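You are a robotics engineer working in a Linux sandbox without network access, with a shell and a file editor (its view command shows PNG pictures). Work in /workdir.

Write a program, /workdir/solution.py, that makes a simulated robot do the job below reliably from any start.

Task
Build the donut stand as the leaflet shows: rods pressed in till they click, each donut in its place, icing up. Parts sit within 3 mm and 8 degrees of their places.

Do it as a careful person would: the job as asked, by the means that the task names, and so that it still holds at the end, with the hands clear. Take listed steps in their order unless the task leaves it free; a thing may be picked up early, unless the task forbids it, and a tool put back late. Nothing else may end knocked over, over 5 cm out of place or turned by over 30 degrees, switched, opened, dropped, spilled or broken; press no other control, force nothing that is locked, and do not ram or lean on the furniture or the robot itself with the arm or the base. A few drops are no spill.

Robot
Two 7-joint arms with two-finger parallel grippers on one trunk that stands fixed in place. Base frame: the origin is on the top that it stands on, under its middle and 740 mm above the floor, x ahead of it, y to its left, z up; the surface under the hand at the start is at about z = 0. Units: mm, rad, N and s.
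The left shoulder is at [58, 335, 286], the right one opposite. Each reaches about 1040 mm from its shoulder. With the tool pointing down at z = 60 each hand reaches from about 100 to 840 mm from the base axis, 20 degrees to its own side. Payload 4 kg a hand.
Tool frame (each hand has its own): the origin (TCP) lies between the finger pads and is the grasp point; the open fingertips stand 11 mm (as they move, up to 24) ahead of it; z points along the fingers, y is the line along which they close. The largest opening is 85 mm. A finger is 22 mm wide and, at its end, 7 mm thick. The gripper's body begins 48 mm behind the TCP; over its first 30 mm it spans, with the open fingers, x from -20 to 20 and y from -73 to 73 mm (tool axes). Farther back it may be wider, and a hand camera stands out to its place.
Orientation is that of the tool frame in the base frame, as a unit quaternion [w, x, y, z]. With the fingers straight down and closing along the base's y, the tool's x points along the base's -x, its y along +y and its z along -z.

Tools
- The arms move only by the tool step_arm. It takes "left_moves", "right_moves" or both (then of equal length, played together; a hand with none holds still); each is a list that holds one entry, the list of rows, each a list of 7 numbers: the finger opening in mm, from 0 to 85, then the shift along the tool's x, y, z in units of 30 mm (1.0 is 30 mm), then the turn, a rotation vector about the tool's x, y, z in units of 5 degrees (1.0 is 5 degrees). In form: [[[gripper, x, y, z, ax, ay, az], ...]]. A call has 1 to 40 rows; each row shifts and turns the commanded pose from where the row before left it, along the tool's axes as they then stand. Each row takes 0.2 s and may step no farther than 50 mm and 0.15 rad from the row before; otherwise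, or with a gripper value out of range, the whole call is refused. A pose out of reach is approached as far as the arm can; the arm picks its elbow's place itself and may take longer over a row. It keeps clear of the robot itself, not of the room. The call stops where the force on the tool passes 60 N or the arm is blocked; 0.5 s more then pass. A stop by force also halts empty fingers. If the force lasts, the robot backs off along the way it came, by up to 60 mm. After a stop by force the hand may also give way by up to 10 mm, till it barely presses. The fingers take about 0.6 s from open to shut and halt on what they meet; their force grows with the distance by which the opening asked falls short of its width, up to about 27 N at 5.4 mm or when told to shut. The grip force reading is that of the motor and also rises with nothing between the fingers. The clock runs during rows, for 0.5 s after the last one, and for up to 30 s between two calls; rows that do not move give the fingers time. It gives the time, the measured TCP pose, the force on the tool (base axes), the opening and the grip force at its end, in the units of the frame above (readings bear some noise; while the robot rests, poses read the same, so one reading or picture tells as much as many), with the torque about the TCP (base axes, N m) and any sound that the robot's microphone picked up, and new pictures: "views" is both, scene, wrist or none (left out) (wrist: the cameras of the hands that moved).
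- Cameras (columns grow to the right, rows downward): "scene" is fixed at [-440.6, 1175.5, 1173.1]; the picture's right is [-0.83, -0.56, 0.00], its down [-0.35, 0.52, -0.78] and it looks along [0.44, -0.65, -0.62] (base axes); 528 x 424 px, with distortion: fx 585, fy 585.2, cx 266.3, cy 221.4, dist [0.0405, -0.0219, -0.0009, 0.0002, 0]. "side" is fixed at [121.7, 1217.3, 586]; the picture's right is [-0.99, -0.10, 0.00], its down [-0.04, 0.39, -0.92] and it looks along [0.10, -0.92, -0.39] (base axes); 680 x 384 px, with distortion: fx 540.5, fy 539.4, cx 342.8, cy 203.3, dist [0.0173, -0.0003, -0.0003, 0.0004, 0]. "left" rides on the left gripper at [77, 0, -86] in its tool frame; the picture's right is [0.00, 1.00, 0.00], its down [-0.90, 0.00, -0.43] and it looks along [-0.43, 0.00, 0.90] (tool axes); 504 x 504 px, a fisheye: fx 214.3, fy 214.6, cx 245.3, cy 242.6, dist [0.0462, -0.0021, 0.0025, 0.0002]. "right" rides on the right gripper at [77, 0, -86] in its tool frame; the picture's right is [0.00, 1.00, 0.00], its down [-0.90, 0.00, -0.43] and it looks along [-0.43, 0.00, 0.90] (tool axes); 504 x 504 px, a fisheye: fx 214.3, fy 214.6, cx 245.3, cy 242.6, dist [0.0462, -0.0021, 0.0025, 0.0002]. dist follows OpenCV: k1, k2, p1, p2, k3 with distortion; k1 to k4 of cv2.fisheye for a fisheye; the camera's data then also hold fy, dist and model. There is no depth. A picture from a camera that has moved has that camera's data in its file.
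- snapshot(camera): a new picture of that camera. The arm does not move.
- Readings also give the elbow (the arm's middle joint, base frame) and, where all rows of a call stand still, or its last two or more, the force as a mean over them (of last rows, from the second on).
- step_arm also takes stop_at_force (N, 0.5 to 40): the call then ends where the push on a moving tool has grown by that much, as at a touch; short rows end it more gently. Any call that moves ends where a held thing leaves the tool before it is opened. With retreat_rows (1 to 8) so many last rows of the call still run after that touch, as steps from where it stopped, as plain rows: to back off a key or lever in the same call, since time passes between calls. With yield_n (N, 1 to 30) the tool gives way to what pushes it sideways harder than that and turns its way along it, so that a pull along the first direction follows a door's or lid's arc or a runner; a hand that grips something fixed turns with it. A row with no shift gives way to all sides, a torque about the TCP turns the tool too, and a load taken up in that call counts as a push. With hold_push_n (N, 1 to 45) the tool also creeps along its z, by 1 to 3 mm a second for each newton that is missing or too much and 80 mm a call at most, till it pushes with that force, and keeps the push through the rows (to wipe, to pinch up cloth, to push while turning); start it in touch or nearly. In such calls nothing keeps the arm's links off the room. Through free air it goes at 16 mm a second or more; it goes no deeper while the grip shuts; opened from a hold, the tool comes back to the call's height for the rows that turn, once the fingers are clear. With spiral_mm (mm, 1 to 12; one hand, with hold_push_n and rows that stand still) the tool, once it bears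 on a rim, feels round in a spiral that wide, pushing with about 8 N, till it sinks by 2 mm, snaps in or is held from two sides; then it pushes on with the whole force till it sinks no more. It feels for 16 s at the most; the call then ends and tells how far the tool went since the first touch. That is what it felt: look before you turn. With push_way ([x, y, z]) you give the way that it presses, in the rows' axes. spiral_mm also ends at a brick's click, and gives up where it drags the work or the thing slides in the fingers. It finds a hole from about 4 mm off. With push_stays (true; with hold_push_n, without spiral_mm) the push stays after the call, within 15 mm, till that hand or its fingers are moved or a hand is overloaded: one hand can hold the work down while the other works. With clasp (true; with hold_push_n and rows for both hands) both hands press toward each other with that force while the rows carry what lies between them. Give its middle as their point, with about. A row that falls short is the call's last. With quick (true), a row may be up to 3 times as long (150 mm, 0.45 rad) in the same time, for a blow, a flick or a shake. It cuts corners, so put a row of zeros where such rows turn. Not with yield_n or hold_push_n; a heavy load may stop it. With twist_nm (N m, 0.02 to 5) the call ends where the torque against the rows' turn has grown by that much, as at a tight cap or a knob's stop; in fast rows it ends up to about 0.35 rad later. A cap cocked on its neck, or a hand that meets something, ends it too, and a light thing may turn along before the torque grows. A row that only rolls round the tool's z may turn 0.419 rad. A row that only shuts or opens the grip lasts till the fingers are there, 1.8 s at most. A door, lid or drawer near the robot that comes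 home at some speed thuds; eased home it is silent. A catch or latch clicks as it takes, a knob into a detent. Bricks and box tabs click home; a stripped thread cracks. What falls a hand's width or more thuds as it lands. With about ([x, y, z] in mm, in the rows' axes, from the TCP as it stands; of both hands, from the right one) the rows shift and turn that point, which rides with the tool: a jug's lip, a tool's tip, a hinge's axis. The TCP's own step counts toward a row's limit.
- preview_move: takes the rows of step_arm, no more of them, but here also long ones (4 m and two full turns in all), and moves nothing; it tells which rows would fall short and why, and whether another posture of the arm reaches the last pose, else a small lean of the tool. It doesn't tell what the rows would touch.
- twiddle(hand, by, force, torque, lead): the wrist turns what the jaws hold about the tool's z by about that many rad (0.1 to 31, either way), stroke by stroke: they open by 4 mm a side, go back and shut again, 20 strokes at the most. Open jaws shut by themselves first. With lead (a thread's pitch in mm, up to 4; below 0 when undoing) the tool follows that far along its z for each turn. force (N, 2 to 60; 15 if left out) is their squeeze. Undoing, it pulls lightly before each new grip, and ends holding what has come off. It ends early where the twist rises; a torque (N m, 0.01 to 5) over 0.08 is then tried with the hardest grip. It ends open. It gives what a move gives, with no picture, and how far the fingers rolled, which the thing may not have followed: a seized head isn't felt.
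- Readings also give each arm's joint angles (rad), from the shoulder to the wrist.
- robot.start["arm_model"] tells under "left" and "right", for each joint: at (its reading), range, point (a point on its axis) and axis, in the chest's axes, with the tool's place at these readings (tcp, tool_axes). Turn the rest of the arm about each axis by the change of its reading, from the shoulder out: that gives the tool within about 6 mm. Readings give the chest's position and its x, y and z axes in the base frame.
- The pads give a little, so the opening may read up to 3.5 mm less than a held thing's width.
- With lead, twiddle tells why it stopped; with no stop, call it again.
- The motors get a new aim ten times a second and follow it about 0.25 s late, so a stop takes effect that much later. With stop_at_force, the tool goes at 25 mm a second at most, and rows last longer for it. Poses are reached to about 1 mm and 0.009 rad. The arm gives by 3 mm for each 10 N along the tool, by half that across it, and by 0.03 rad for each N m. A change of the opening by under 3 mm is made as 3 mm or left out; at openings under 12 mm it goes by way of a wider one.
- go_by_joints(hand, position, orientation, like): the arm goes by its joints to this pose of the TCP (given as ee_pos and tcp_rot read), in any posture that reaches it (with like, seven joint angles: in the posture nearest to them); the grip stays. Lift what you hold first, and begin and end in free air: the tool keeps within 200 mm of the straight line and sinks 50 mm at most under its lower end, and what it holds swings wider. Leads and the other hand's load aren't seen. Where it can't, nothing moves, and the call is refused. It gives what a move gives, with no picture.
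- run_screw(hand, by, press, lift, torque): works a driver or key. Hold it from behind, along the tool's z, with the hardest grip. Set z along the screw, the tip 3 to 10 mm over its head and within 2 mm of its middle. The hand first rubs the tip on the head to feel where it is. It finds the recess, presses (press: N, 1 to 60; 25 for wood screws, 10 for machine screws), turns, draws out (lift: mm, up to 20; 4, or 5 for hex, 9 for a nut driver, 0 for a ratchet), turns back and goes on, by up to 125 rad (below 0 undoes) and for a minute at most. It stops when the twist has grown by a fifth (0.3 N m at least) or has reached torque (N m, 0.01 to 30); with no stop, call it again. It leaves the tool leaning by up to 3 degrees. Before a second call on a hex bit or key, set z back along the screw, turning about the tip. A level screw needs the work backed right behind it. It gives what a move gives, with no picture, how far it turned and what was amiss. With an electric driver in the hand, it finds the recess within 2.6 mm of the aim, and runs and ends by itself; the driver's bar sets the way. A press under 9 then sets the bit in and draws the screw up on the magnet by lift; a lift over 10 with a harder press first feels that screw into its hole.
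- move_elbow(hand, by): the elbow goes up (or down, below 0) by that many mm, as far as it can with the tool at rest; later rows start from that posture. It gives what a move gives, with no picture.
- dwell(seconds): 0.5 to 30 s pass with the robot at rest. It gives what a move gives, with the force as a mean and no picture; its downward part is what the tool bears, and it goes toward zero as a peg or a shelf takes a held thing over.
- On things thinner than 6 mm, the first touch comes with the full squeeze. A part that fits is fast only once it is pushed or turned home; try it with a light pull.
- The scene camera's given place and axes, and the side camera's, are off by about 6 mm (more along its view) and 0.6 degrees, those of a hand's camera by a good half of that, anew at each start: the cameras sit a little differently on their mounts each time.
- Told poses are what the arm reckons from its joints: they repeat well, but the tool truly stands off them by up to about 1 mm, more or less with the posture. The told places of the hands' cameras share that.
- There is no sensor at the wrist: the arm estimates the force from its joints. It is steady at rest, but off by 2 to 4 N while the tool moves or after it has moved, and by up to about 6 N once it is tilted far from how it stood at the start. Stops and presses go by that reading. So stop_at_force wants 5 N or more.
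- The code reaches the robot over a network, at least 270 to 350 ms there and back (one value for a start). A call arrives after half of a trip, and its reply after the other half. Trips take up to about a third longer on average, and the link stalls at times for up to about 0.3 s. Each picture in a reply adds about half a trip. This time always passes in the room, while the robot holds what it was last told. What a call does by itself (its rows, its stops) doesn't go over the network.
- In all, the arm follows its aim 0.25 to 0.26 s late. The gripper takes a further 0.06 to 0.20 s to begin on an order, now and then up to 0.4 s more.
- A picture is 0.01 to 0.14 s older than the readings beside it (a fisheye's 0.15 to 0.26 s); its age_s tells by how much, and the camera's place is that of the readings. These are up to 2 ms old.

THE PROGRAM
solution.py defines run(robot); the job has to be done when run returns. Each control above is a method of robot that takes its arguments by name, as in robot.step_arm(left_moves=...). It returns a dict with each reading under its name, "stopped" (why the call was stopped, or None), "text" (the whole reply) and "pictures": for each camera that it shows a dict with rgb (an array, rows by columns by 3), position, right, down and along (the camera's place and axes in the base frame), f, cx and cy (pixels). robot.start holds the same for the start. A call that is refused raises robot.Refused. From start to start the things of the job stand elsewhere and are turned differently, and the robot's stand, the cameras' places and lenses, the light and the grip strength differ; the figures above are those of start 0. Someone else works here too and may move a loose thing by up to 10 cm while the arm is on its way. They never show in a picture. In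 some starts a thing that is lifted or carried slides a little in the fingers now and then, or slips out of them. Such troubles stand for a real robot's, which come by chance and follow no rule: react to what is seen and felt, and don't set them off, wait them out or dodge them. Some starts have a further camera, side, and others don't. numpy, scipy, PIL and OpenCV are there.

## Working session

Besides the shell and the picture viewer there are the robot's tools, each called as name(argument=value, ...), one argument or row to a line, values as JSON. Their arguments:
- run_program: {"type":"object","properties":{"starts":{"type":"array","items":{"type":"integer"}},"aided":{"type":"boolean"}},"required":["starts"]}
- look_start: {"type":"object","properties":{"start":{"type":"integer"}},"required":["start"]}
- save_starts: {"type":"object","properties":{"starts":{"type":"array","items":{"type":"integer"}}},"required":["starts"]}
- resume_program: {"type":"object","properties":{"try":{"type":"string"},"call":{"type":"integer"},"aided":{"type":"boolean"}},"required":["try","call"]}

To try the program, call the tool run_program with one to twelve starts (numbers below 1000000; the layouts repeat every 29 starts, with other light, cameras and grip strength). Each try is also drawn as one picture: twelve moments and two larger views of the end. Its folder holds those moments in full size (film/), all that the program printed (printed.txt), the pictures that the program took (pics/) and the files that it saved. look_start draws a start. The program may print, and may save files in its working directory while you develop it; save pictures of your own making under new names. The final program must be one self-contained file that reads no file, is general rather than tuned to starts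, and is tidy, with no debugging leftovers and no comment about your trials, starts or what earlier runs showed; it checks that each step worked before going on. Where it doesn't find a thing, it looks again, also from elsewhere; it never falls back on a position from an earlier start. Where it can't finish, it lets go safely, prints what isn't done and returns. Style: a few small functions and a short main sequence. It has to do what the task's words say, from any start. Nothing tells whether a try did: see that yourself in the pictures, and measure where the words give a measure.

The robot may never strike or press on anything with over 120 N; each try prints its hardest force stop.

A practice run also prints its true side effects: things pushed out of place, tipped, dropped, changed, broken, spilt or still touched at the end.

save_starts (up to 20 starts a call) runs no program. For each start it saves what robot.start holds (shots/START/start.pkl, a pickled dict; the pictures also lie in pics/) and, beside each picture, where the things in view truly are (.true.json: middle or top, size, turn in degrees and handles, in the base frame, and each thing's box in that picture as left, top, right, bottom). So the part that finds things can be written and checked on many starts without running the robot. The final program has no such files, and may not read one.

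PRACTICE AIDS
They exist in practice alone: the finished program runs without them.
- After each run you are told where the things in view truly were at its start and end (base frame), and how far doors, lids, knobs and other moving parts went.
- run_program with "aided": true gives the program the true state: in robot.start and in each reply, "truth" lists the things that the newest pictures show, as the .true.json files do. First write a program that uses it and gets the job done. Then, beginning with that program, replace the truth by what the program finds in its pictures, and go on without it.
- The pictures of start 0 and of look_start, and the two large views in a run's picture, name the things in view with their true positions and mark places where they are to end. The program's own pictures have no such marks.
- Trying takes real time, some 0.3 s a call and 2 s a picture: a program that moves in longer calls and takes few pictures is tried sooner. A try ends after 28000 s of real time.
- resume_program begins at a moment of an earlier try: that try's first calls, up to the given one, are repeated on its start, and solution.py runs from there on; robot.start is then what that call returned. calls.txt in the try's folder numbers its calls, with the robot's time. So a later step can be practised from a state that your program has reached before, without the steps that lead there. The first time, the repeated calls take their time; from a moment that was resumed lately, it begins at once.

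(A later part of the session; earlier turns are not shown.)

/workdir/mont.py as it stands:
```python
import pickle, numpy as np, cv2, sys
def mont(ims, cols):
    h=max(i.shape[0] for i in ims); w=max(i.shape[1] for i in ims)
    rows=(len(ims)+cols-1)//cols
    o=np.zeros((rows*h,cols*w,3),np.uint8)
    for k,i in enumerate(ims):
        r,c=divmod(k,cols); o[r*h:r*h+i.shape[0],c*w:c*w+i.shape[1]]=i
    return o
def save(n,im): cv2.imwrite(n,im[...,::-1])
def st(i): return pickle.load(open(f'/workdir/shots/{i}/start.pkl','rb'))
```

```bash
cd /workdir && cat src/p6_plan.py src/p7_job.py src/dbg.py
```

```text
# ---------------------------------------------------------------- choosing how to take and set a part

ROBOT_BLOCKS = [(0, 0, 0, 0, 0, 58, 80), (-20, 0, 0, 95, 34, 0, 110), (-100, 0, 0, 100, 0, 25, 2000),
                (60, 330, 0, 0, 0, 56, 400), (60, -330, 0, 0, 0, 56, 400)]
ALL_ROUND = tuple(range(0, 360, 20))


@dataclass
class Grasp:
    """A way to hold a part. The offset leads from its foot to the TCP, with x along the camera's heading."""
    pitch: float
    offset: np.ndarray
    width: float
    slack: float
    headings: tuple = ALL_ROUND
    cost: float = 0.0


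@dataclass
class Approach:
    """A vertical way down to a part or its place: from top by clear to low."""
    cost: float
    heading: float
    turn: Rot
    top: np.ndarray
    clear: np.ndarray
    low: np.ndarray


def tip_offset(pitch, width, above, along=0.0):
    """The offset that brings the pads' lowest corners so far above the part's foot."""
    lean = np.radians(abs(pitch))
    return np.array([along - pitch / 7, 0, above + fingertip(width) * np.cos(lean) + 11 * np.sin(lean)])


def grasps(part):
    if part.kind == 'rod':
        return [Grasp(p, part.height * UP - attitude(0, p).apply([-0.6 * p, 0, -43]), 8, 16, cost=abs(p) / 20)
                for p in (0, -10, 10, -20, 20)]
    if part.kind == 'finial':
        return [Grasp(p, tip_offset(p, 23, 4), 23, 14, (0, 180), abs(p) / 50) for p in (0, -12, 12, -24, 24, -34)]
    if part.kind == 'sign':
        faces = [Grasp(p, tip_offset(p, 6, 25, -np.sign(p) * end), 6, 10, (0, 180))
                 for p, end in ((14, 29), (20, 29), (20, 22), (26, 22)) for p in (p, -p)]
        return faces + [Grasp(p, tip_offset(p, 72, 26), 72, 13, (90, 270)) for p in (12, 20, 30, -38)]
    above = 2 if part.kind == 'disc' else 5
    return [Grasp(p, tip_offset(p, part.width, above), part.width, 13, cost=cost)
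            for p, cost in ((-36, 0), (-28, 0.1), (0, 0.2), (-15, 0.3))]


def gap_at(point, turn, opening, blocks):
    """How far the hand stays from the blocks and from the leaflet that leans at the back of the bench."""
    points = point + turn.apply(hull(opening))
    leaflet = 0.85 * (435 + 0.6 * points[:, 2] - points[:, 0])
    return min(clearance(points, blocks), leaflet[points[:, 2] < 275].min(initial=100))


def approach(side, part, grasp, heading, blocks):
    """The approach to the part from a heading, or None where the arm or the hand has no room."""
    turn, low = attitude(part.yaw + heading, grasp.pitch), part.foot + spin(part.yaw + heading).apply(grasp.offset)
    tops = [(apart(block, low), block[6]) for block in blocks if block[6] < 300] + [(0, part.foot[2] + part.height)]
    clear = low + UP * max(60, max(top for distance, top in tops if distance < 130) + 15 - part.foot[2])
    top = aloft(side, clear, turn, max(160, *(top for _, top in tops)) + 60 + grasp.offset[2])
    room = best_posture(side, [top, clear, low], turn)[1]
    gap = gap_at(low, turn, min(85, grasp.width + grasp.slack), blocks) if room > -0.04 else 0
    return Approach(6 / (gap + 1) + 0.15 / (room + 0.1), heading, turn, top, clear, low) if gap > 1.5 else None


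def let_go_early(goal, grasp, rod):
    """How far above its place a ring must be let go, so that the rod does not reach the hand."""
    points = grasp.offset + attitude(0, grasp.pitch).apply(hull(grasp.width))
    roof = points[np.hypot(points[:, 0], points[:, 1]) < 8, 2].min(initial=500)
    return max(0.0, rod.foot[2] + rod.height + 6 - roof - goal.foot[2])


def setting(side, goal, grasp, built, blocks, headings):
    """The approaches to a part's place."""
    rods = [part for part in built if part.kind == 'rod' and apart(part.foot, goal.foot) < 10]
    early = let_go_early(goal, grasp, rods[0]) if goal.kind in ('disc', 'donut') else 0
    raised = Part(goal.name, goal.foot + early * UP, goal.yaw)
    ways = [way for heading in headings if (way := approach(side, raised, grasp, heading, blocks))]
    for way in ways:
        way.cost += early / 25
    return ways


def turning_cost(part, taken, set_down):
    """Finials must keep their front; the sign reads the same from both sides."""
    return 0 if taken == set_down else {'finial': np.inf, 'sign': 3}.get(part.kind, 0)


# ---------------------------------------------------------------- the bench


class Bench:
    """What is known of the bench: the base, the rack, the loose parts and those that are built in."""

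    def __init__(self, robot):
        self.arms = {side: Arm(robot, side) for side in SIGN}
        self.base = self.rack = self.busy = self.load = None
        self.loose, self.built, self.fences, self.tray = [], [], [], []

    def use(self, side):
        """Gives the arm, with the other out of its way."""
        if self.busy != side:
            self.arms['left' if side == 'right' else 'right'].park()
        self.busy = side
        return self.arms[side]

    def blocks(self, without=None):
        parts = [part for part in self.loose + self.built if part is not without]
        return ROBOT_BLOCKS + self.fences + [block for part in parts for block in part.blocks()]

    def look(self, arm, without=None, held=None):
        """A picture in which what the parts hide is marked."""
        picture = arm.look()
        for part in self.loose + self.built + ([held] if held else []):
            for shell in part.shells() if part is not without else ():
                picture.hide(shell)
        return picture

    def floor(self, place):
        """The height of what a ring lies on."""
        for frame, edge in ((self.rack, RACK_EDGE), (self.base, BASE_EDGE)):
            local, corners = within(frame, place), edge[:, 0]
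            if (local > corners.min(0))[:2].all() and (local < corners.max(0))[:2].all():
                return corners[0, 2]
        return TRAY_TOP if not self.tray or min(apart(place, spot) for spot in self.tray) < 62 else 0.0

    def goal(self, name, place):
        """The part as it is to sit."""
        kind = KIT[name][0]
        foot = at(self.base, [*BUSHES.get(place, SLOT), SEAT if kind in ('rod', 'sign') else BASE_TOP])
        pile = [part for part in self.built if apart(part.foot, foot) < 10]
        if kind == 'finial':
            foot[2] = pile[0].foot[2] + pile[0].height - CAP_DEPTH
        elif kind in ('disc', 'donut'):
            foot[2] += sum(part.height for part in pile[1:])
        return Part(name, foot, self.base[2])

    def move_frame(self, which, frame, riders):
        """Takes a new frame for the base or the rack; what stands on it goes along."""
        old = getattr(self, which)
        for part in riders:
            part.foot = at(frame, within(old, part.foot))
            part.yaw += frame[2] - old[2]
        setattr(self, which, np.array(frame[:3]))


def calibration_views(bench, side):
    """Poses above the base from well spread headings, as pairs of a high and a low point."""
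    middle, chosen = at(bench.base, [0, 0, BASE_TOP]), []
    for pitch, count in ((0, 3), (-30, 2)):
        views = []
        for yaw in range(0, 360, 15):
            turn = attitude(yaw, pitch)
            low = aloft(side, middle - turn.apply([50, 0, 110]), turn, 0)
            high = aloft(side, low, turn, 250)
            if (turn.inv().apply(middle - low)[0] > 20 and best_posture(side, [high, low], turn)[1] > 0.1
                    and min(gap_at(p, turn, 85, bench.blocks()) for p in (low, (low + high) / 2)) > 20):
                views.append((yaw, turn, high, low))
        chosen += max(itertools.combinations(views, min(count, len(views))), key=lambda group: min(
            (abs((a[0] - b[0] + 180) % 360 - 180) for a, b in itertools.combinations(group, 2)), default=0))
    return chosen


def calibrate_arm(bench, side):
    arm, pictures, poses = bench.use(side), [], []
    for _, turn, high, low in calibration_views(bench, side):
        if not arm.swing(high, turn, [low]):
            continue
        for point in ([high, low] if not pictures else [low]):
            arm.move(point)
            picture = arm.look()
            frame = spot_base(picture, bench.base, 120)[1]
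            pose, share = fit(picture, [(BRASS_EDGE, BLUE, 1)], [*frame, 0], [4, 4, 2, 4])
            if share > 0.6:
                pictures.append(picture)
                poses.append(pose)
        arm.move(high)
    if len(pictures) < 2:
        raise Trouble(f'the {side} camera does not see the base well')
    arm.mounting[:], bench.base = calibrate(pictures, poses)
    note('calibrated', side, len(pictures), arm.mounting, bench.base)


def find_rings(bench, pictures, name):
    """The discs or donuts of a kind that are not yet built in, each as seen from nearest above."""
    floor, rise = (RACK_TOP, 11) if name == 'disc' else (TRAY_TOP, 21)
    found = []
    for picture in pictures:
        camera = picture.pose()[0]
        for score, place in spot_rings(picture, name, np.array([270, camera[1], floor + rise]), 300):
            ground = bench.floor(place)
            place = camera + (place - camera) * (ground + rise - camera[2]) / (place[2] - camera[2])
            found += [(score - apart(place, camera) / 1500, place - rise * UP)] if score > 0.45 else []
    parts = []
    for _, foot in sorted(found, key=lambda f: -f[0]):
        if all(apart(foot, part.foot) > 40 for part in parts):
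            parts.append(Part(name, foot))
    return parts[:3 - sum(part.name == name for part in bench.built)]


def look_over(bench, shift=0):
    """Pictures of the whole bench from high above."""
    pictures = []
    for side, y in (('right', -620), ('right', -200), ('left', 220)):
        bench.use(side).jump(np.array([330.0, y + shift, 330.0]), attitude(180))
        pictures.append(bench.arms[side].look())
    return pictures


def clearest(spot, pictures):
    return max((spot(p, [270, p.pose()[0][1]], 260) for p in pictures), key=lambda found: found[0])


def take_stock(bench, pictures):
    """Finds the rack and the loose parts anew."""
    for picture, part in itertools.product(pictures, bench.built):
        for shell in part.shells():
            picture.hide(shell)
    score, bench.rack = clearest(spot_rack, pictures)
    done = [part.name for part in bench.built]
    bench.loose = [Part(name, at(bench.rack, place), bench.rack[2]) for name, (*_, place) in KIT.items()
                   if place and name not in done]
    for name in ('disc', 'chocolate', 'strawberry', 'vanilla'):
        bench.loose += find_rings(bench, pictures, name)
    note('stock', score, bench.rack, len(bench.loose) + len(bench.built))


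def survey(bench):
    """Finds everything from high above and calibrates both cameras on the base."""
    for arm in bench.arms.values():
        arm.move(aloft(arm.side, arm.aim, arm.facing, 300))
    pictures = look_over(bench)
    bench.base = clearest(spot_base, pictures)[1]
    take_stock(bench, pictures)
    left = max(part.foot[1] for part in bench.loose)
    right = at(bench.rack, RACK_EDGE[:, 0])[:, 1].min()
    bench.fences = [(300, left + 295, 0, 500, 200, 0, 100), (300, right - 230, 0, 500, 200, 0, 70)]
    for side in ('left', 'right'):
        calibrate_arm(bench, side)
    take_stock(bench, pictures)
    bench.tray = [part.foot for part in bench.loose if part.kind == 'donut']


# ---------------------------------------------------------------- taking a part


@dataclass
class Load:
    """A part in a hand; its foot lies at inside, in the tool frame."""
    arm: Arm
    part: Part
    grasp: Grasp
    heading: float
    inside: np.ndarray

    def now(self):
        """The part where it is just now."""
        yaw = heading_of(self.arm.turn) - self.heading
        return Part(self.part.name, self.arm.point + self.arm.turn.apply(self.inside), yaw)

    def tcp(self, foot):
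        return foot - self.arm.facing.apply(self.inside)


def choose(bench, name, place):
    """The part, arm, grasp and approach that leave most room both at the part and at its place."""
    goal, options = bench.goal(name, place), []
    for side, grasp in itertools.product(SIGN, grasps(goal)):
        settings = setting(side, goal, grasp, bench.built, bench.blocks(), grasp.headings)
        for part in [part for part in bench.loose if part.name == name and settings]:
            blocks = bench.blocks(part)
            for way in filter(None, (approach(side, part, grasp, heading, blocks) for heading in grasp.headings)):
                onward = min(s.cost + turning_cost(part, way.heading, s.heading) for s in settings)
                options.append((way.cost + onward + grasp.cost + 0.3 * (side != bench.busy), part, side, grasp, way))
    options = [option for option in options if option[0] < np.inf]
    if not options:
        raise Trouble(f'no hand has room to bring the {name}')
    return min(options, key=lambda option: option[0])[1:]


def measure_rack(bench, picture):
    guess = [*bench.rack, 0]
    pose, share = fit(picture, [(far_sides(RACK_EDGE, guess, picture), BLUE, 1)], guess, [4, 4, 2, 0.5], (7, 4, 2))
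    note('rack', pose - guess, share)
    if share < 0.5:
        raise Trouble('the rack is not where it was')
    bench.move_frame('rack', pose, [part for part in bench.loose if KIT[part.name][3]])


def measure_ring(picture, part, reach):
    """Where a disc or donut is, within reach of where it is thought to be; None if it is not there."""
    found = spot_rings(picture, part.name, part.foot + UP * min(part.height, 21), reach)
    if not found:
        note('no ring')
        return None
    guess = Part(part.name, np.array([*found[0][1][:2], part.foot[2]]))
    pose, share = fit(picture, [(outline(guess, picture), None, 1)], [*guess.foot[:2], 0, guess.foot[2]],
                      [2, 2, 0.01, 0.3], (4, 2))
    note('ring', found[0][0], guess.foot - part.foot, pose[[0, 1, 3]] - part.foot, share)
    return np.array([*pose[:2], part.foot[2]]) if share > 0.4 else guess.foot


def take(bench, name, place):
    part, side, grasp, way = choose(bench, name, place)
    note('take', name, side, grasp.pitch, grasp.width, way.heading, way.cost)
    arm = bench.use(side)
    arm.grip(min(85, grasp.width + grasp.slack))
    arm.jump(way.top, way.turn, [way.clear, way.low])
    arm.move(way.clear)
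    arm.move(way.low + 70 * UP)
    picture = bench.look(arm, without=None if KIT[name][3] else part)
    if KIT[name][3]:
        measure_rack(bench, picture)
        arm.face(attitude(part.yaw + way.heading, grasp.pitch))
    elif (foot := measure_ring(picture, part, 25)) is not None:
        part.foot = foot
    else:
        raise Trouble(f'the {name} is not where it was')
    low = part.foot + spin(part.yaw + way.heading).apply(grasp.offset)
    arm.move(low + 55 * UP)
    arm.move(low + 40 * UP)
    if not arm.ease(low, stop_at_force=8):
        raise Trouble(f'the fingers met something on the way to the {name}')
    arm.grip(49 if part.kind == 'donut' else 0)
    note('grip', arm.width, arm.squeeze, arm.point - low)
    if abs(arm.width - grasp.width + 2) > 5:
        raise Trouble(f'the fingers missed the {name}')
    bench.load = load = Load(arm, part, grasp, way.heading, arm.turn.inv().apply(part.foot - arm.point))
    load.inside -= np.array([0, load.inside[1], 0])
    held = arm.width
    for point, stride in ((low + 25 * UP, 8), (low + way.clear - way.low, 40), (way.top, 40)):
        arm.move(point, stride)
        if arm.stopped or arm.width < held - 3:
            raise Trouble(f'the {name} slipped out of the fingers')
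    bench.loose.remove(part)
    return load


# ---------------------------------------------------------------- setting a part


def measure_base(bench, picture):
    guess = [*bench.base, 0]
    edges = [(BRASS_EDGE, BLUE, 1), (far_sides(BASE_EDGE, guess, picture), -(RED + GREEN + BLUE) / 3, 0.7)]
    pose, share = fit(picture, edges, guess, [2, 2, 0.5, 1], (4, 2))
    note('base', pose - guess, share)
    if share > 0.4:
        bench.move_frame('base', pose, bench.built)


def feel_for_hole(arm):
    arm.step([[0] * 6] * 3, hold_push_n=10, spiral_mm=4, push_way=arm.facing.inv().apply(-UP).tolist())
    arm.aim = arm.point


def thread(load, mouth, depth):
    """Lowers the part's foot through the mouth by depth, feeling for the hole if it lands on the rim."""
    arm = load.arm
    arm.move(load.tcp(mouth + 24 * UP))
    arm.clicks = 0
    end = load.tcp(mouth - depth * UP)
    if not arm.ease(end, stop_at_force=6) and load.now().foot[2] > mouth[2] - 6 and load.part.kind != 'donut' and not arm.clicks:
        note('rim', load.now().foot - mouth, arm.force)
        feel_for_hole(arm)
        arm.move(np.array([*arm.aim[:2], min(end[2], arm.aim[2])]), 10, stop_at_force=6)
    note('threaded', load.now().foot - mouth, depth, arm.force)
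    return mouth[2] - load.now().foot[2]


def press_home(arm, rod):
    """Presses a rod down till it clicks; it slides up in the fingers till the palm bears on it."""
    searches = 0
    while not arm.clicks:
        foot = arm.point[2] + 48 - rod.height
        if arm.force[2] > 25 and foot > BASE_TOP - 6 and searches < 2:
            arm.move(arm.point + 2 * UP)
            feel_for_hole(arm)
            searches += 1
        elif arm.force[2] > 55 or foot < 0:
            raise Trouble('the rod did not click')
        else:
            arm.move(arm.aim - 3 * UP)
    note('pressed', arm.point, arm.force)


def set_down(bench, load, place):
    arm, part, grasp = load.arm, load.part, load.grasp
    ways = setting(arm.side, bench.goal(part.name, place), grasp, bench.built, bench.blocks(), grasp.headings)
    way = min(ways, key=lambda way: way.cost + turning_cost(part, load.heading, way.heading))
    note('set', place, way.heading, way.cost)
    load.heading = way.heading
    goal = bench.goal(part.name, place)
    early = way.low[2] - grasp.offset[2] - goal.foot[2]
    rods = [rod for rod in bench.built if rod.kind == 'rod' and apart(rod.foot, goal.foot) < 10]
    level = rods[0].foot[2] + rods[0].height if rods else BASE_TOP
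    arm.jump(way.top, way.turn, [way.clear, way.low])
    arm.move(way.clear)
    arm.move(load.tcp(np.array([*goal.foot[:2], level + (35 if rods else 55)])))
    picture = bench.look(arm)
    if arm.width < 3 or 'left the tool' in arm.text:
        raise Trouble(f'the {part.name} slipped out of the fingers')
    if part.kind in ('disc', 'donut'):
        foot = measure_ring(picture, load.now(), 12)
        if foot is not None:
            load.inside = arm.turn.inv().apply(foot - arm.point)
    for shell in load.now().shells():
        picture.hide(shell)
    measure_base(bench, picture)
    goal = bench.goal(part.name, place)
    arm.face(attitude(goal.yaw + way.heading, grasp.pitch))
    depth = level - goal.foot[2] - early + {'rod': 2, 'disc': -0.5, 'donut': -1.5, 'finial': 3, 'sign': 3}[part.kind]
    sunk = thread(load, np.array([*goal.foot[:2], level]), depth)
    if part.kind == 'rod':
        press_home(arm, part)
        arm.move(arm.point)
    elif sunk < 6:
        raise Trouble(f'the {part.name} does not go in')
    arm.grip(min(85, grasp.width + grasp.slack))
    bench.built.append(goal)
    bench.load = None
    arm.move(arm.aim + 15 * UP, 8)
    arm.move(np.array([*arm.aim[:2], way.clear[2]]))
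    arm.look()
    arm.move(way.top)


def do_step(bench, name, place):
    for attempt in range(3):
        try:
            return set_down(bench, take(bench, name, place), place)
        except Trouble as trouble:
            note('TROUBLE', trouble)
            arm = bench.arms[bench.busy]
            arm.look()
            if bench.load and 'slipped' not in str(trouble):
                raise
            bench.load = None
            arm.grip(min(85, max(arm.opening, arm.width + 13)))
            arm.move(arm.aim + UP * max(0, 200 - arm.aim[2]))
            arm.move(aloft(arm.side, arm.aim, arm.facing, 280))
            take_stock(bench, look_over(bench, (0, 140, -140)[attempt]))
    raise Trouble('gave up')


def run(robot):
    bench = Bench(robot)
    try:
        survey(bench)
        for name, place in STEPS:
            do_step(bench, name, place)
    except Trouble as trouble:
        print('Not finished:', trouble)
        return
    for arm in bench.arms.values():
        arm.park()


import pickle as _pk, traceback as _tb
_LOG=open('log.txt','w'); _DATA=[]; _S={'n':0,'t':0,'bench':None}
_SKIP=('chest','ee_pos','tcp_rot','wrist_force','ft_torque','gripper_width','finger_force','time_s','elbow','joint angles','joints allow','mean force')
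def _f(a):
    if isinstance(a,(np.ndarray,list,tuple)): return '['+' '.join(_f(x) for x in a)+']'
    return f'{a:.2f}' if isinstance(a,(float,np.floating)) else str(a)
def _r(v): return ' '.join(f'{x:.1f}' for x in v)
def note(*a): _LOG.write(f"#{_S['n']} t{_S['t']:.0f} "+' '.join(_f(x) for x in a)+'\n'); _LOG.flush()
class _Spy:
    def __init__(s,r): s.r=r; s.start=r.start; s.Refused=r.Refused
    def __getattr__(s,k):
        def call(**kw):
            try: rep=getattr(s.r,k)(**kw)
            except s.Refused as e: _S['n']+=1; note('REFUSED',k,e); raise
            _S['n']+=1; _S['t']=rep.get('time_s',_S['t']); _S['truth']=rep.get('truth')
            if k!='snapshot':
                x=' | '.join(l for l in rep['text'].split('\n') if l.strip() and not any(q in l for q in _SKIP))
                side=kw.get('hand') or ('left' if 'left_moves' in kw else 'right')
                if k!='preview_move': note(' .',k[:4],side[0],_r(rep[side+'_ee_pos']),'F',_r(rep[side+'_wrist_force']),'w',rep[side+'_gripper_width'],rep[side+'_finger_force'],_r(rep[side+'_joint angles']) if k[0]=='g' else '',x[:400])
                else: note(' . preview',x[:200])
            return rep
        return call
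_look=Arm.look
def _spy_look(arm):
    p=_look(arm); b=_S['bench']
    _DATA.append(dict(n=_S['n'],side=arm.side,pic=p.shot,point=arm.point,turn=arm.turn.as_quat(),width=arm.width,mounting=arm.mounting.copy(),truth=_S['truth'],base=b.base,rack=b.rack,
        loose=[(q.name,q.foot.copy(),q.yaw) for q in b.loose],built=[(q.name,q.foot.copy(),q.yaw) for q in b.built],step=_S.get('step')))
    note('picture',len(_DATA)-1)
    return p
Arm.look=_spy_look
_init=Bench.__init__
def _spy_init(b,r): _init(b,r); _S['bench']=b
Bench.__init__=_spy_init
_STATES={}
def _state(b):
    P=lambda ps:[(q.name,q.foot.tolist(),float(q.yaw)) for q in ps]
    return dict(arms={k:(a.aim.tolist(),a.facing.as_quat().tolist(),float(a.opening),a.mounting.tolist()) for k,a in b.arms.items()},
        base=b.base.tolist(),rack=b.rack.tolist(),busy=b.busy,loose=P(b.loose),built=P(b.built),fences=[tuple(map(float,f)) for f in b.fences],tray=[t.tolist() for t in b.tray])
_do=do_step
def do_step(b,name,place):
    _S['step']=(name,place); _STATES[len(b.built)]=(_S['n'],_state(b)); _pk.dump(_STATES,open('states.pkl','wb'))
    note('STEP',len(b.built),name,place)
    return _do(b,name,place)
if RESUME:
    _S['n']=RESUME[0]; STEPS=STEPS[len(RESUME[1]['built']):]
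    def survey(b):
        st=RESUME[1]
        for k,(aim,q,o,m) in st['arms'].items():
            a=b.arms[k]; a.aim,a.facing,a.opening=np.array(aim),Rot.from_quat(q),o; a.mounting[:]=m
        b.base,b.rack,b.busy,b.fences=np.array(st['base']),np.array(st['rack']),st['busy'],st['fences']
        b.tray=st.get('tray',[])
        b.loose,b.built=([Part(n,np.array(f),y) for n,f,y in st[k]] for k in ('loose','built'))
if COUNT: STEPS=STEPS[:COUNT]
_run=run
def run(robot):
    try: _run(_Spy(robot))
    except Exception: print(_tb.format_exc()[-900:])
    finally: _pk.dump(_DATA,open('data.pkl','wb'))
```

```bash
cd /workdir; cat lg.sh; cat vt.py; cat tr.py; cat slide.py; ls runs | tail -30; ls
```

```text
#!/bin/bash
# short log of the last (or given) run
cd /workdir; L=$(ls -d runs/${1:-*}* | tail -1); echo $L
grep -v ' \. step\|picture\| \. go_b\| \. preview every' $L/log.txt | cut -c1-${2:-200}; grep 'heard' $L/log.txt | grep -v snap | cut -c1-200; tail -n 3 $L/log.txt | cut -c1-300; cat $L/printed.txt
import glob,pickle,types,time
for _f in sorted(glob.glob('/workdir/src/p[1-5]_*.py')): exec(open(_f).read())
from mont import mont,save,st
def fake(d,mounting=None):
    return types.SimpleNamespace(mounting=np.zeros(6) if mounting is None else mounting,width=d['width'],point=d['point'],turn=Rot.from_quat(d['turn']),side=d['side'])
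def sets(pat='runs/01[01]_start*/data.pkl'):
    for f in sorted(glob.glob(pat)):
        D=pickle.load(open(f,'rb')); T={}
        for d in D:
            for t in d['truth'] or []: T[(t['name'],tuple(t['centre']))]=t
        yield f.split('/')[1],D,list(T.values())
def startsets():
    import lay
    for i in range(29):
        s=st(i); D=[]
        for side in SIGN:
            w,x,y,z=s[side+'_tcp_rot']; D.append(dict(tag='start',side=side,pic=s['pictures'][side],point=np.array(s[side+'_ee_pos']),turn=[x,y,z,w],width=85))
        yield i,D,lay.truth(i)

def pic(d,cal=True): return Picture(d['pic'],fake(d,d.get('mounting') if cal else None))
def data(run): return pickle.load(open(glob.glob(f'/workdir/runs/{run}*/data.pkl')[0],'rb'))
# changes of truth between pictures
import sys,pickle,glob,numpy as np
for f in sorted(glob.glob(f'/workdir/runs/{sys.argv[1]}*/data.pkl')):
    D=pickle.load(open(f,'rb')); print('==',f.split('/')[3]); known=[]
    for k,d in enumerate(D):
        for t in d['truth'] or []:
            c=np.array(t['centre']); n=t['name'].replace(' ring donut','').replace(' finial','')
            if any(m==n and np.linalg.norm(c-q)<2.1 for m,q in known): continue
            known.append((n,c))
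            if k<12: continue
            rel=c-d['point']
            if np.linalg.norm(rel)<45: continue
            if any(np.hypot(*(c-b[1])[:2])<4 for b in d['built']) and t['tilt']<3: continue
            print(k,'#',d['n'],d['step'],n,c.tolist(),'tilt',t['tilt'],'yaw',t['yaw'],'tcp',d['point'].round())
import sys,pickle,glob,re,numpy as np
from scipy.spatial.transform import Rotation as Rot
for f in sorted(glob.glob(f'/workdir/runs/{sys.argv[1]}*/data.pkl')):
    D=pickle.load(open(f,'rb')); L=open(f.replace('data.pkl','log.txt')).read().split('\n'); out=[]
    base={int(l.split()[0][1:]) for l in L if ' base [' in l}
    for k,d in enumerate(D):
        if d['n'] not in base or not d['step']: continue
        nm=d['step'][0]
        if 'rod' in nm or nm=='sign':
            x=[l for l in L if (' rim ' in l or ' threaded ' in l) and d['n']<int(l.split()[0][1:])<d['n']+9]
            out.append(nm[:2]+':'+','.join(l.split()[2][0]+l.split()[5].strip(']') for l in x)); continue
        c=[t for t in d['truth'] if nm in t['name'] and np.linalg.norm(np.array(t['centre'])-d['point'])<50]
        if not c: out.append(nm[:4]+':GONE'); continue
        R=Rot.from_quat(d['turn']); y=R.apply([0,1,0]); h=np.array([y[1],-y[0],0]); pitch=np.degrees(np.arcsin(R.apply([0,0,1])@h))
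        r=np.array(c[0]['centre'])-d['point']
        out.append(f"{nm[:4]}({-pitch:.0f}):{r@h:.0f},{r[2]:.0f}"+(f",T{c[0]['tilt']}" if c[0]['tilt']>1 else ''))
    print(f.split('/')[3],' '.join(out))
008_start0
009_start30
009_start32
009_start33
009_start34
009_start41
009_start44
010_start44
011_start30
011_start33
011_start34
011_start37
011_start41
011_start54
012_start0
013_start0
014_start0
015_start0
016_start0
017_start0
018_start0
019_start0
020_start1
020_start2
020_start3
020_start4
020_start5
020_start6
020_start7
020_start8
__pycache__
build.sh
cal.py
d0r.npy
dry.py
exp1.py
fk.py
geo.py
gridv.py
lay.py
lg.sh
mont.py
mv.py
mv2.py
pics
plan_test.py
runs
shots
sign_test.py
sign_test2.py
slide.py
solution.py
src
src_v1
start0
t1.py
t2.py
t3.py
t4.py
t5.py
t6.py
tr.py
v
vt.py
```

View /workdir/start0/pics/000_scene.png

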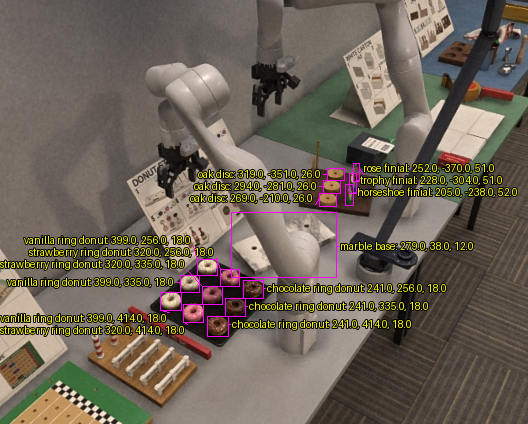

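```bash
cd /workdir && ./lg.sh 020_start4 150 | head -150
```

```text
runs/020_start4
#9 t33 stock 1.11 [288.00 -845.30 240.00] 18
#18 t57 calibrated left 3 [-0.25 1.13 4.75 -0.31 -0.06 -0.20] [233.63 -538.52 19.49]
#40 t130 calibrated right 6 [-1.25 3.58 4.45 -0.01 -0.09 -0.01] [232.94 -537.83 19.19]
#40 t130 stock 1.11 [285.00 -841.03 240.00] 18
#40 t130 STEP 0 medium rod left
#40 t130 take medium rod right 0 8 140 0.59
#45 t149 rack [-4.56 -2.56 1.34 0.04] 0.99
#50 t157 grip 8.10 23.20 [-0.29 -0.21 0.60]
#53 t162 set left 20 0.64
#57 t168 base [-0.01 0.26 -0.06 -0.16] 0.99
#60 t174 threaded [-0.54 -1.05 -16.40] 18.00 [-1.20 -1.40 -1.40]
#60 t174 pressed [137.20 -554.60 91.20] [-1.20 -1.40 -1.40]
#66 t181 STEP 1 long rod middle
#66 t181 take long rod right 0 8 20 0.73
#71 t199 rack [0.64 -0.26 -0.06 -0.11] 1.00
#76 t207 grip 8.10 22.80 [-0.05 -0.01 0.20]
#79 t212 set middle 20 0.43
#83 t227 base [-0.44 -0.41 -0.02 0.34] 0.98
#86 t232 threaded [0.42 -0.25 -15.90] 18.00 [0.60 0.30 -1.00]
#86 t232 pressed [227.80 -523.00 117.30] [0.60 0.30 -1.00]
#92 t240 STEP 2 short rod right
#92 t240 take short rod right 0 8 260 0.50
#97 t250 rack [-0.06 -0.12 0.08 0.34] 1.00
#102 t257 grip 8.10 22.80 [0.96 -0.58 -0.10]
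#105 t262 set right 40 0.58
#106 t262 REFUSED go_by_joints it found no way there; nothing moved
#111 t268 base [0.26 0.44 0.02 0.06] 0.97
#114 t273 rim [-0.71 0.24 -0.10] [0.40 1.20 2.40]
#116 t280 threaded [1.60 0.52 -16.39] 18.00 [0.00 1.10 3.90]
#116 t280 pressed [317.80 -491.70 64.50] [0.00 1.10 3.90]
#122 t287 STEP 3 disc left
#122 t287 take disc right -36 56 20 0.64
#127 t295 ring 0.86 [0.00 0.00 0.00] [0.21 0.29 1.45] 1.00
#131 t301 grip 53.60 22.30 [-0.44 -0.22 0.07]
#134 t306 set left 220 0.76
#135 t306 REFUSED go_by_joints it found no way there; nothing moved
#140 t313 no ring
#140 t313 base [-0.63 -0.21 0.05 0.34] 0.99
#143 t318 threaded [0.05 -0.25 -17.41] 109.50 [1.00 -2.00 1.20]
#148 t324 STEP 4 disc middle
#148 t324 take disc right -28 56 20 0.69
#153 t334 ring 0.87 [0.00 0.00 0.00] [0.14 0.22 1.20] 1.00
#157 t341 grip 53.20 22.80 [-0.60 0.54 0.31]
#160 t346 set middle 340 1.37
#164 t353 ring 0.66 [0.00 0.00 0.00] [0.77 0.51 -1.03] 0.91
#164 t353 base [0.63 0.27 0.08 1.27] 0.97
#167 t362 threaded [-0.01 -0.16 -131.89] 132.00 [-0.70 0.30 0.60]
#172 t368 STEP 5 disc right
#172 t368 take disc right -36 56 0 0.53
#177 t376 ring 0.85 [-1.50 -1.50 0.00] [-1.12 -0.99 1.19] 1.00
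#181 t383 grip 55.60 22.30 [-0.83 0.21 0.07]
#184 t387 set right 20 0.71
#188 t394 ring 0.70 [1.50 1.50 0.00] [0.10 0.80 -0.18] 0.89
#188 t394 base [0.18 -0.09 -0.04 0.10] 0.99
#191 t402 threaded [-0.25 0.42 -83.92] 83.50 [0.10 1.20 1.30]
#196 t408 STEP 6 strawberry left
#196 t408 take strawberry right -36 54 40 0.94
#201 t415 ring 0.81 [-1.50 0.00 0.00] [-0.66 0.63 3.56] 0.81
#205 t421 grip 49.70 2.40 [-0.08 0.13 0.56]
#208 t426 set left 320 0.99
#212 t432 no ring
#212 t432 base [-0.24 -0.37 0.01 0.13] 0.13
#215 t440 threaded [-0.90 -0.01 -98.09] 97.50 [-0.10 1.60 3.00]
#220 t446 STEP 7 chocolate middle
#220 t446 take chocolate right -36 54 80 0.75
#225 t457 ring 0.75 [-1.50 0.00 0.00] [0.27 0.39 0.09] 0.54
#229 t464 grip 51.20 4.00 [-0.36 -0.09 0.36]
#232 t468 set middle 240 1.12
#233 t468 REFUSED go_by_joints it found no way there; nothing moved
#234 t468  . preview right hand would fall short: row 8, 9, 10, 11, 12, 13, 14, 15, 16, 17, 18, 19, 20, 21, 22, 23, 24, 25 (row 8: joint 4 at its end 
#239 t477 ring 0.40 [-1.50 1.50 0.00] [-0.04 1.21 1.47] 0.69
#239 t477 base [-0.17 0.21 -0.08 -0.11] 0.92
#242 t486 threaded [-0.26 0.36 -123.29] 123.50 [-1.80 0.00 3.80]
#247 t492 STEP 8 vanilla right
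#247 t492 take vanilla right -36 54 100 0.93
#252 t503 ring 0.85 [0.00 -1.50 0.00] [-0.29 0.00 5.77] 0.96
#256 t509 grip 49.70 2.30 [0.79 0.89 0.96]
#259 t514 set right 20 0.99
#263 t519 ring 0.34 [0.00 0.00 0.00] [-1.18 0.86 0.04] 0.45
#263 t519 base [0.41 -0.13 0.10 0.17] 0.99
#266 t526 threaded [-0.53 -0.38 -70.70] 71.50 [1.40 1.10 2.60]
#271 t532 STEP 9 vanilla left
#271 t532 take vanilla right -36 54 300 0.97
#276 t550 ring 0.79 [0.00 0.00 0.00] [-0.28 -0.11 4.60] 0.96
#280 t557 grip 50.10 1.50 [0.51 0.12 0.46]
#283 t561 set left 220 0.79
#287 t568 ring 0.41 [0.00 -1.50 0.00] [0.11 -0.14 -0.02] 0.33
#287 t568 base [-1.27 -0.11 -0.08 1.23] 0.99
#290 t576 threaded [-0.35 -0.34 -72.00] 71.50 [-1.70 0.00 4.80]
#295 t582 STEP 10 strawberry middle
#295 t582 take strawberry right -36 54 20 0.76
#300 t601 ring 0.77 [-1.50 0.00 0.00] [-1.19 -0.53 5.14] 0.96
#304 t608 grip 49.70 1.20 [0.46 0.23 0.56]
#307 t612 set middle 0 0.74
#311 t618 no ring
#311 t618 base [0.27 -0.19 0.01 0.80] 0.95
#314 t626 threaded [0.01 0.23 -98.09] 97.50 [1.50 0.70 2.80]
#319 t632 STEP 11 chocolate right
#319 t632 take chocolate right -36 54 340 0.43
#324 t650 ring 0.75 [0.00 0.00 0.00] [-1.05 0.26 3.84] 0.71
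#328 t657 grip 49.10 1.90 [1.12 -0.04 0.26]
#331 t662 set right 20 0.74
#332 t662 REFUSED go_by_joints it found no way there; nothing moved
#337 t667 ring 0.35 [0.00 -1.50 0.00] [-0.03 -0.37 -0.02] 0.48
#337 t667 base [0.64 -0.20 0.01 0.35] 0.89
#340 t673 threaded [-0.79 0.70 -45.21] 45.50 [1.00 1.80 1.30]
#345 t679 STEP 12 chocolate left
#345 t679 take chocolate right -36 54 40 0.44
#350 t700 ring 0.74 [0.00 1.50 0.00] [0.20 1.19 4.95] 0.77
#354 t707 grip 49.70 1.80 [0.26 0.16 0.66]
#357 t711 set left 220 0.79
#358 t711 REFUSED go_by_joints it found no way there; nothing moved
#363 t719 ring 0.32 [0.00 1.50 0.00] [1.22 0.70 0.06] 0.56
#363 t719 base [-0.64 0.04 0.04 0.41] 0.97
#366 t725 threaded [-0.22 -0.48 -45.01] 45.50 [-0.30 0.10 2.60]
#371 t731 STEP 13 vanilla middle
#371 t731 take vanilla left -36 54 180 0.44
#377 t752 ring 0.55 [3.00 -1.50 0.00] [1.72 -1.00 4.51] 0.83
#381 t759 grip 49.70 1.80 [-0.48 0.27 0.56]
#384 t764 set middle 80 0.78
#388 t773 no ring
#388 t773 base [2.11 -2.00 0.32 -0.48] 0.95
#391 t780 threaded [-0.44 0.15 -71.90] 71.50 [0.80 0.30 -3.10]
#396 t786 STEP 14 strawberry middle
#396 t786 TROUBLE no hand has room to bring the strawberry
#407 t819 stock 0.86 [285.00 -840.64 240.00] 18
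#407 t819 TROUBLE no hand has room to bring the strawberry
#417 t847 stock 0.46 [342.00 509.95 252.00] 19
#417 t847 take strawberry left -36 54 180 0.43
#422 t860 ring 0.79 [3.00 1.50 0.00] [2.63 0.72 8.40] 0.85
#426 t867 grip 50.80 5.10 [-0.62 -0.56 0.56]
#429 t872 set middle 80 0.75
#433 t881 no ring
#433 t881 base [-0.53 0.97 -0.13 -0.28] 0.98
#436 t887 threaded [-0.11 0.08 -44.28] 45.50 [0.10 -0.30 -1.10]
#441 t893 STEP 15 rose right
#441 t893 take rose right -24 23 0 0.49
#447 t912 rack [1.07 5.00 -0.40 -7.19] 0.13
#447 t912 TROUBLE the rack is not where it was
#458 t940 stock 0.87 [285.00 -842.08 240.00] 19
#458 t940 take rose right 0 23 0 0.53
#464 t960 rack [-4.70 -1.44 1.36 -0.22] 1.00
#469 t967 grip 22.80 22.90 [-0.11 -0.30 0.06]
#472 t972 set right 0 0.71
#476 t987 base [-0.95 1.34 -0.27 0.06] 0.91
#479 t992 threaded [0.10 -0.18 -13.50] 16.00 [1.40 1.10 2.30]
#484 t998 STEP 16 horseshoe left
#484 t998 take horseshoe right 0 23 0 0.55
#489 t1013 rack [-0.20 0.11 0.00 0.10] 1.00
```

```bash
cd /workdir && python3 slide.py 020; grep -h 'grip' runs/020_start*/log.txt | grep -v ' \. ' | awk '{print $4,$5}' | awk '$1>40 && $1<52' | tr '\n' ';'
```

```text
020_start1 me:r-0.20,t-16.06 lo:t-15.00 sh:t-14.50 disc(36):-5,-18 disc(28):-3,-19 disc(36):-6,-20 stra(36):-6,-15 choc(36):-7,-16 vani(36):-6,-17 vani(36):-4,-21,T6 stra(36):-6,-16 choc(28):-4,-15 choc(36):-5,-15 vani(36):-5,-15 stra(36):-6,-15 rose(-12):4,2 hors(12):-2,4 trop(24):-4,1 si:t-16.26
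020_start2 me:t-15.10 lo:t-14.90 sh:t-14.70 disc(36):-7,-19 disc(28):-6,-20 disc(36):-7,-19 stra(36):-6,-14 choc(36):-6,-16 vani(36):-6,-16 vani:GONE stra(36):-7,-15 choc(36):-5,-15 choc:GONE vani(36):-4,-16 stra(36):-5,-14 rose(12):-2,2 hors(0):-0,5 trop(-0):-0,3 si:t-16.33
020_start3 me:t-16.40 lo:r-0.30,t-1.60 sh:t-16.30 disc(36):-7,-19 disc(28):-4,-18 disc(36):-5,-19 stra(36):-8,-15 choc(36):-6,-16 vani(36):-5,-15 vani(36):-5,-16 stra(36):-6,-15 choc(36):-6,-15 choc:GONE vani:GONE
020_start4 me:t-16.40 lo:t-15.90 sh:r-0.10,t-16.39 disc(36):-5,-19 disc(28):-3,-20 disc(36):-4,-18 stra(36):-7,-15 choc(36):-7,-16 vani(36):-7,-16 vani(36):-5,-15 stra(36):-6,-15 choc(36):-7,-16 choc(36):-7,-16 vani(36):-5,-15 stra(36):-7,-18 rose(0):0,4 hors(0):-1,4 trop(-0):0,3 si:t-16.19
020_start5 me:t-15.90 lo:t-15.91 sh:t-14.70 disc(36):-5,-18 disc(28):-4,-20 disc(36):-6,-19 stra(36):-6,-16 choc(36):-5,-16 vani(36):-5,-15 vani(36):-5,-15 stra(36):-7,-14 choc(36):-6,-16 choc(36):-6,-15 vani(36):-6,-16 stra(36):-7,-15 rose(24):-3,-0 hors(0):0,5 trop(0):1,4 si:t-16.09
020_start6 me:t-15.20 lo:t-14.90
020_start7 me:r-0.10,t-16.30 lo:r-0.40,t-1.30
020_start8 
49.60 2.00;49.60 1.10;49.10 2.50;49.10 1.10;49.10 2.20;49.60 0.90;48.10 2.20;49.10 0.70;49.10 1.20;49.90 0.80;49.20 1.50;49.60 1.30;50.90 4.80;49.20 0.00;49.90 0.90;50.40 0.90;47.20 4.10;49.60 1.00;49.90 1.30;49.10 1.40;49.10 1.20;49.10 2.00;49.70 1.80;49.70 2.30;49.70 1.80;50.40 0.00;50.70 5.90;49.10 1.60;49.70 2.40;51.20 4.00;49.70 2.30;50.10 1.50;49.70 1.20;49.10 1.90;49.70 1.80;49.70 1.80;50.80 5.10;49.70 1.50;49.70 1.40;49.90 2.00;49.20 1.40;49.70 1.90;49.70 1.30;49.70 1.10;49.90 2.40;49.70 1.30;
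```

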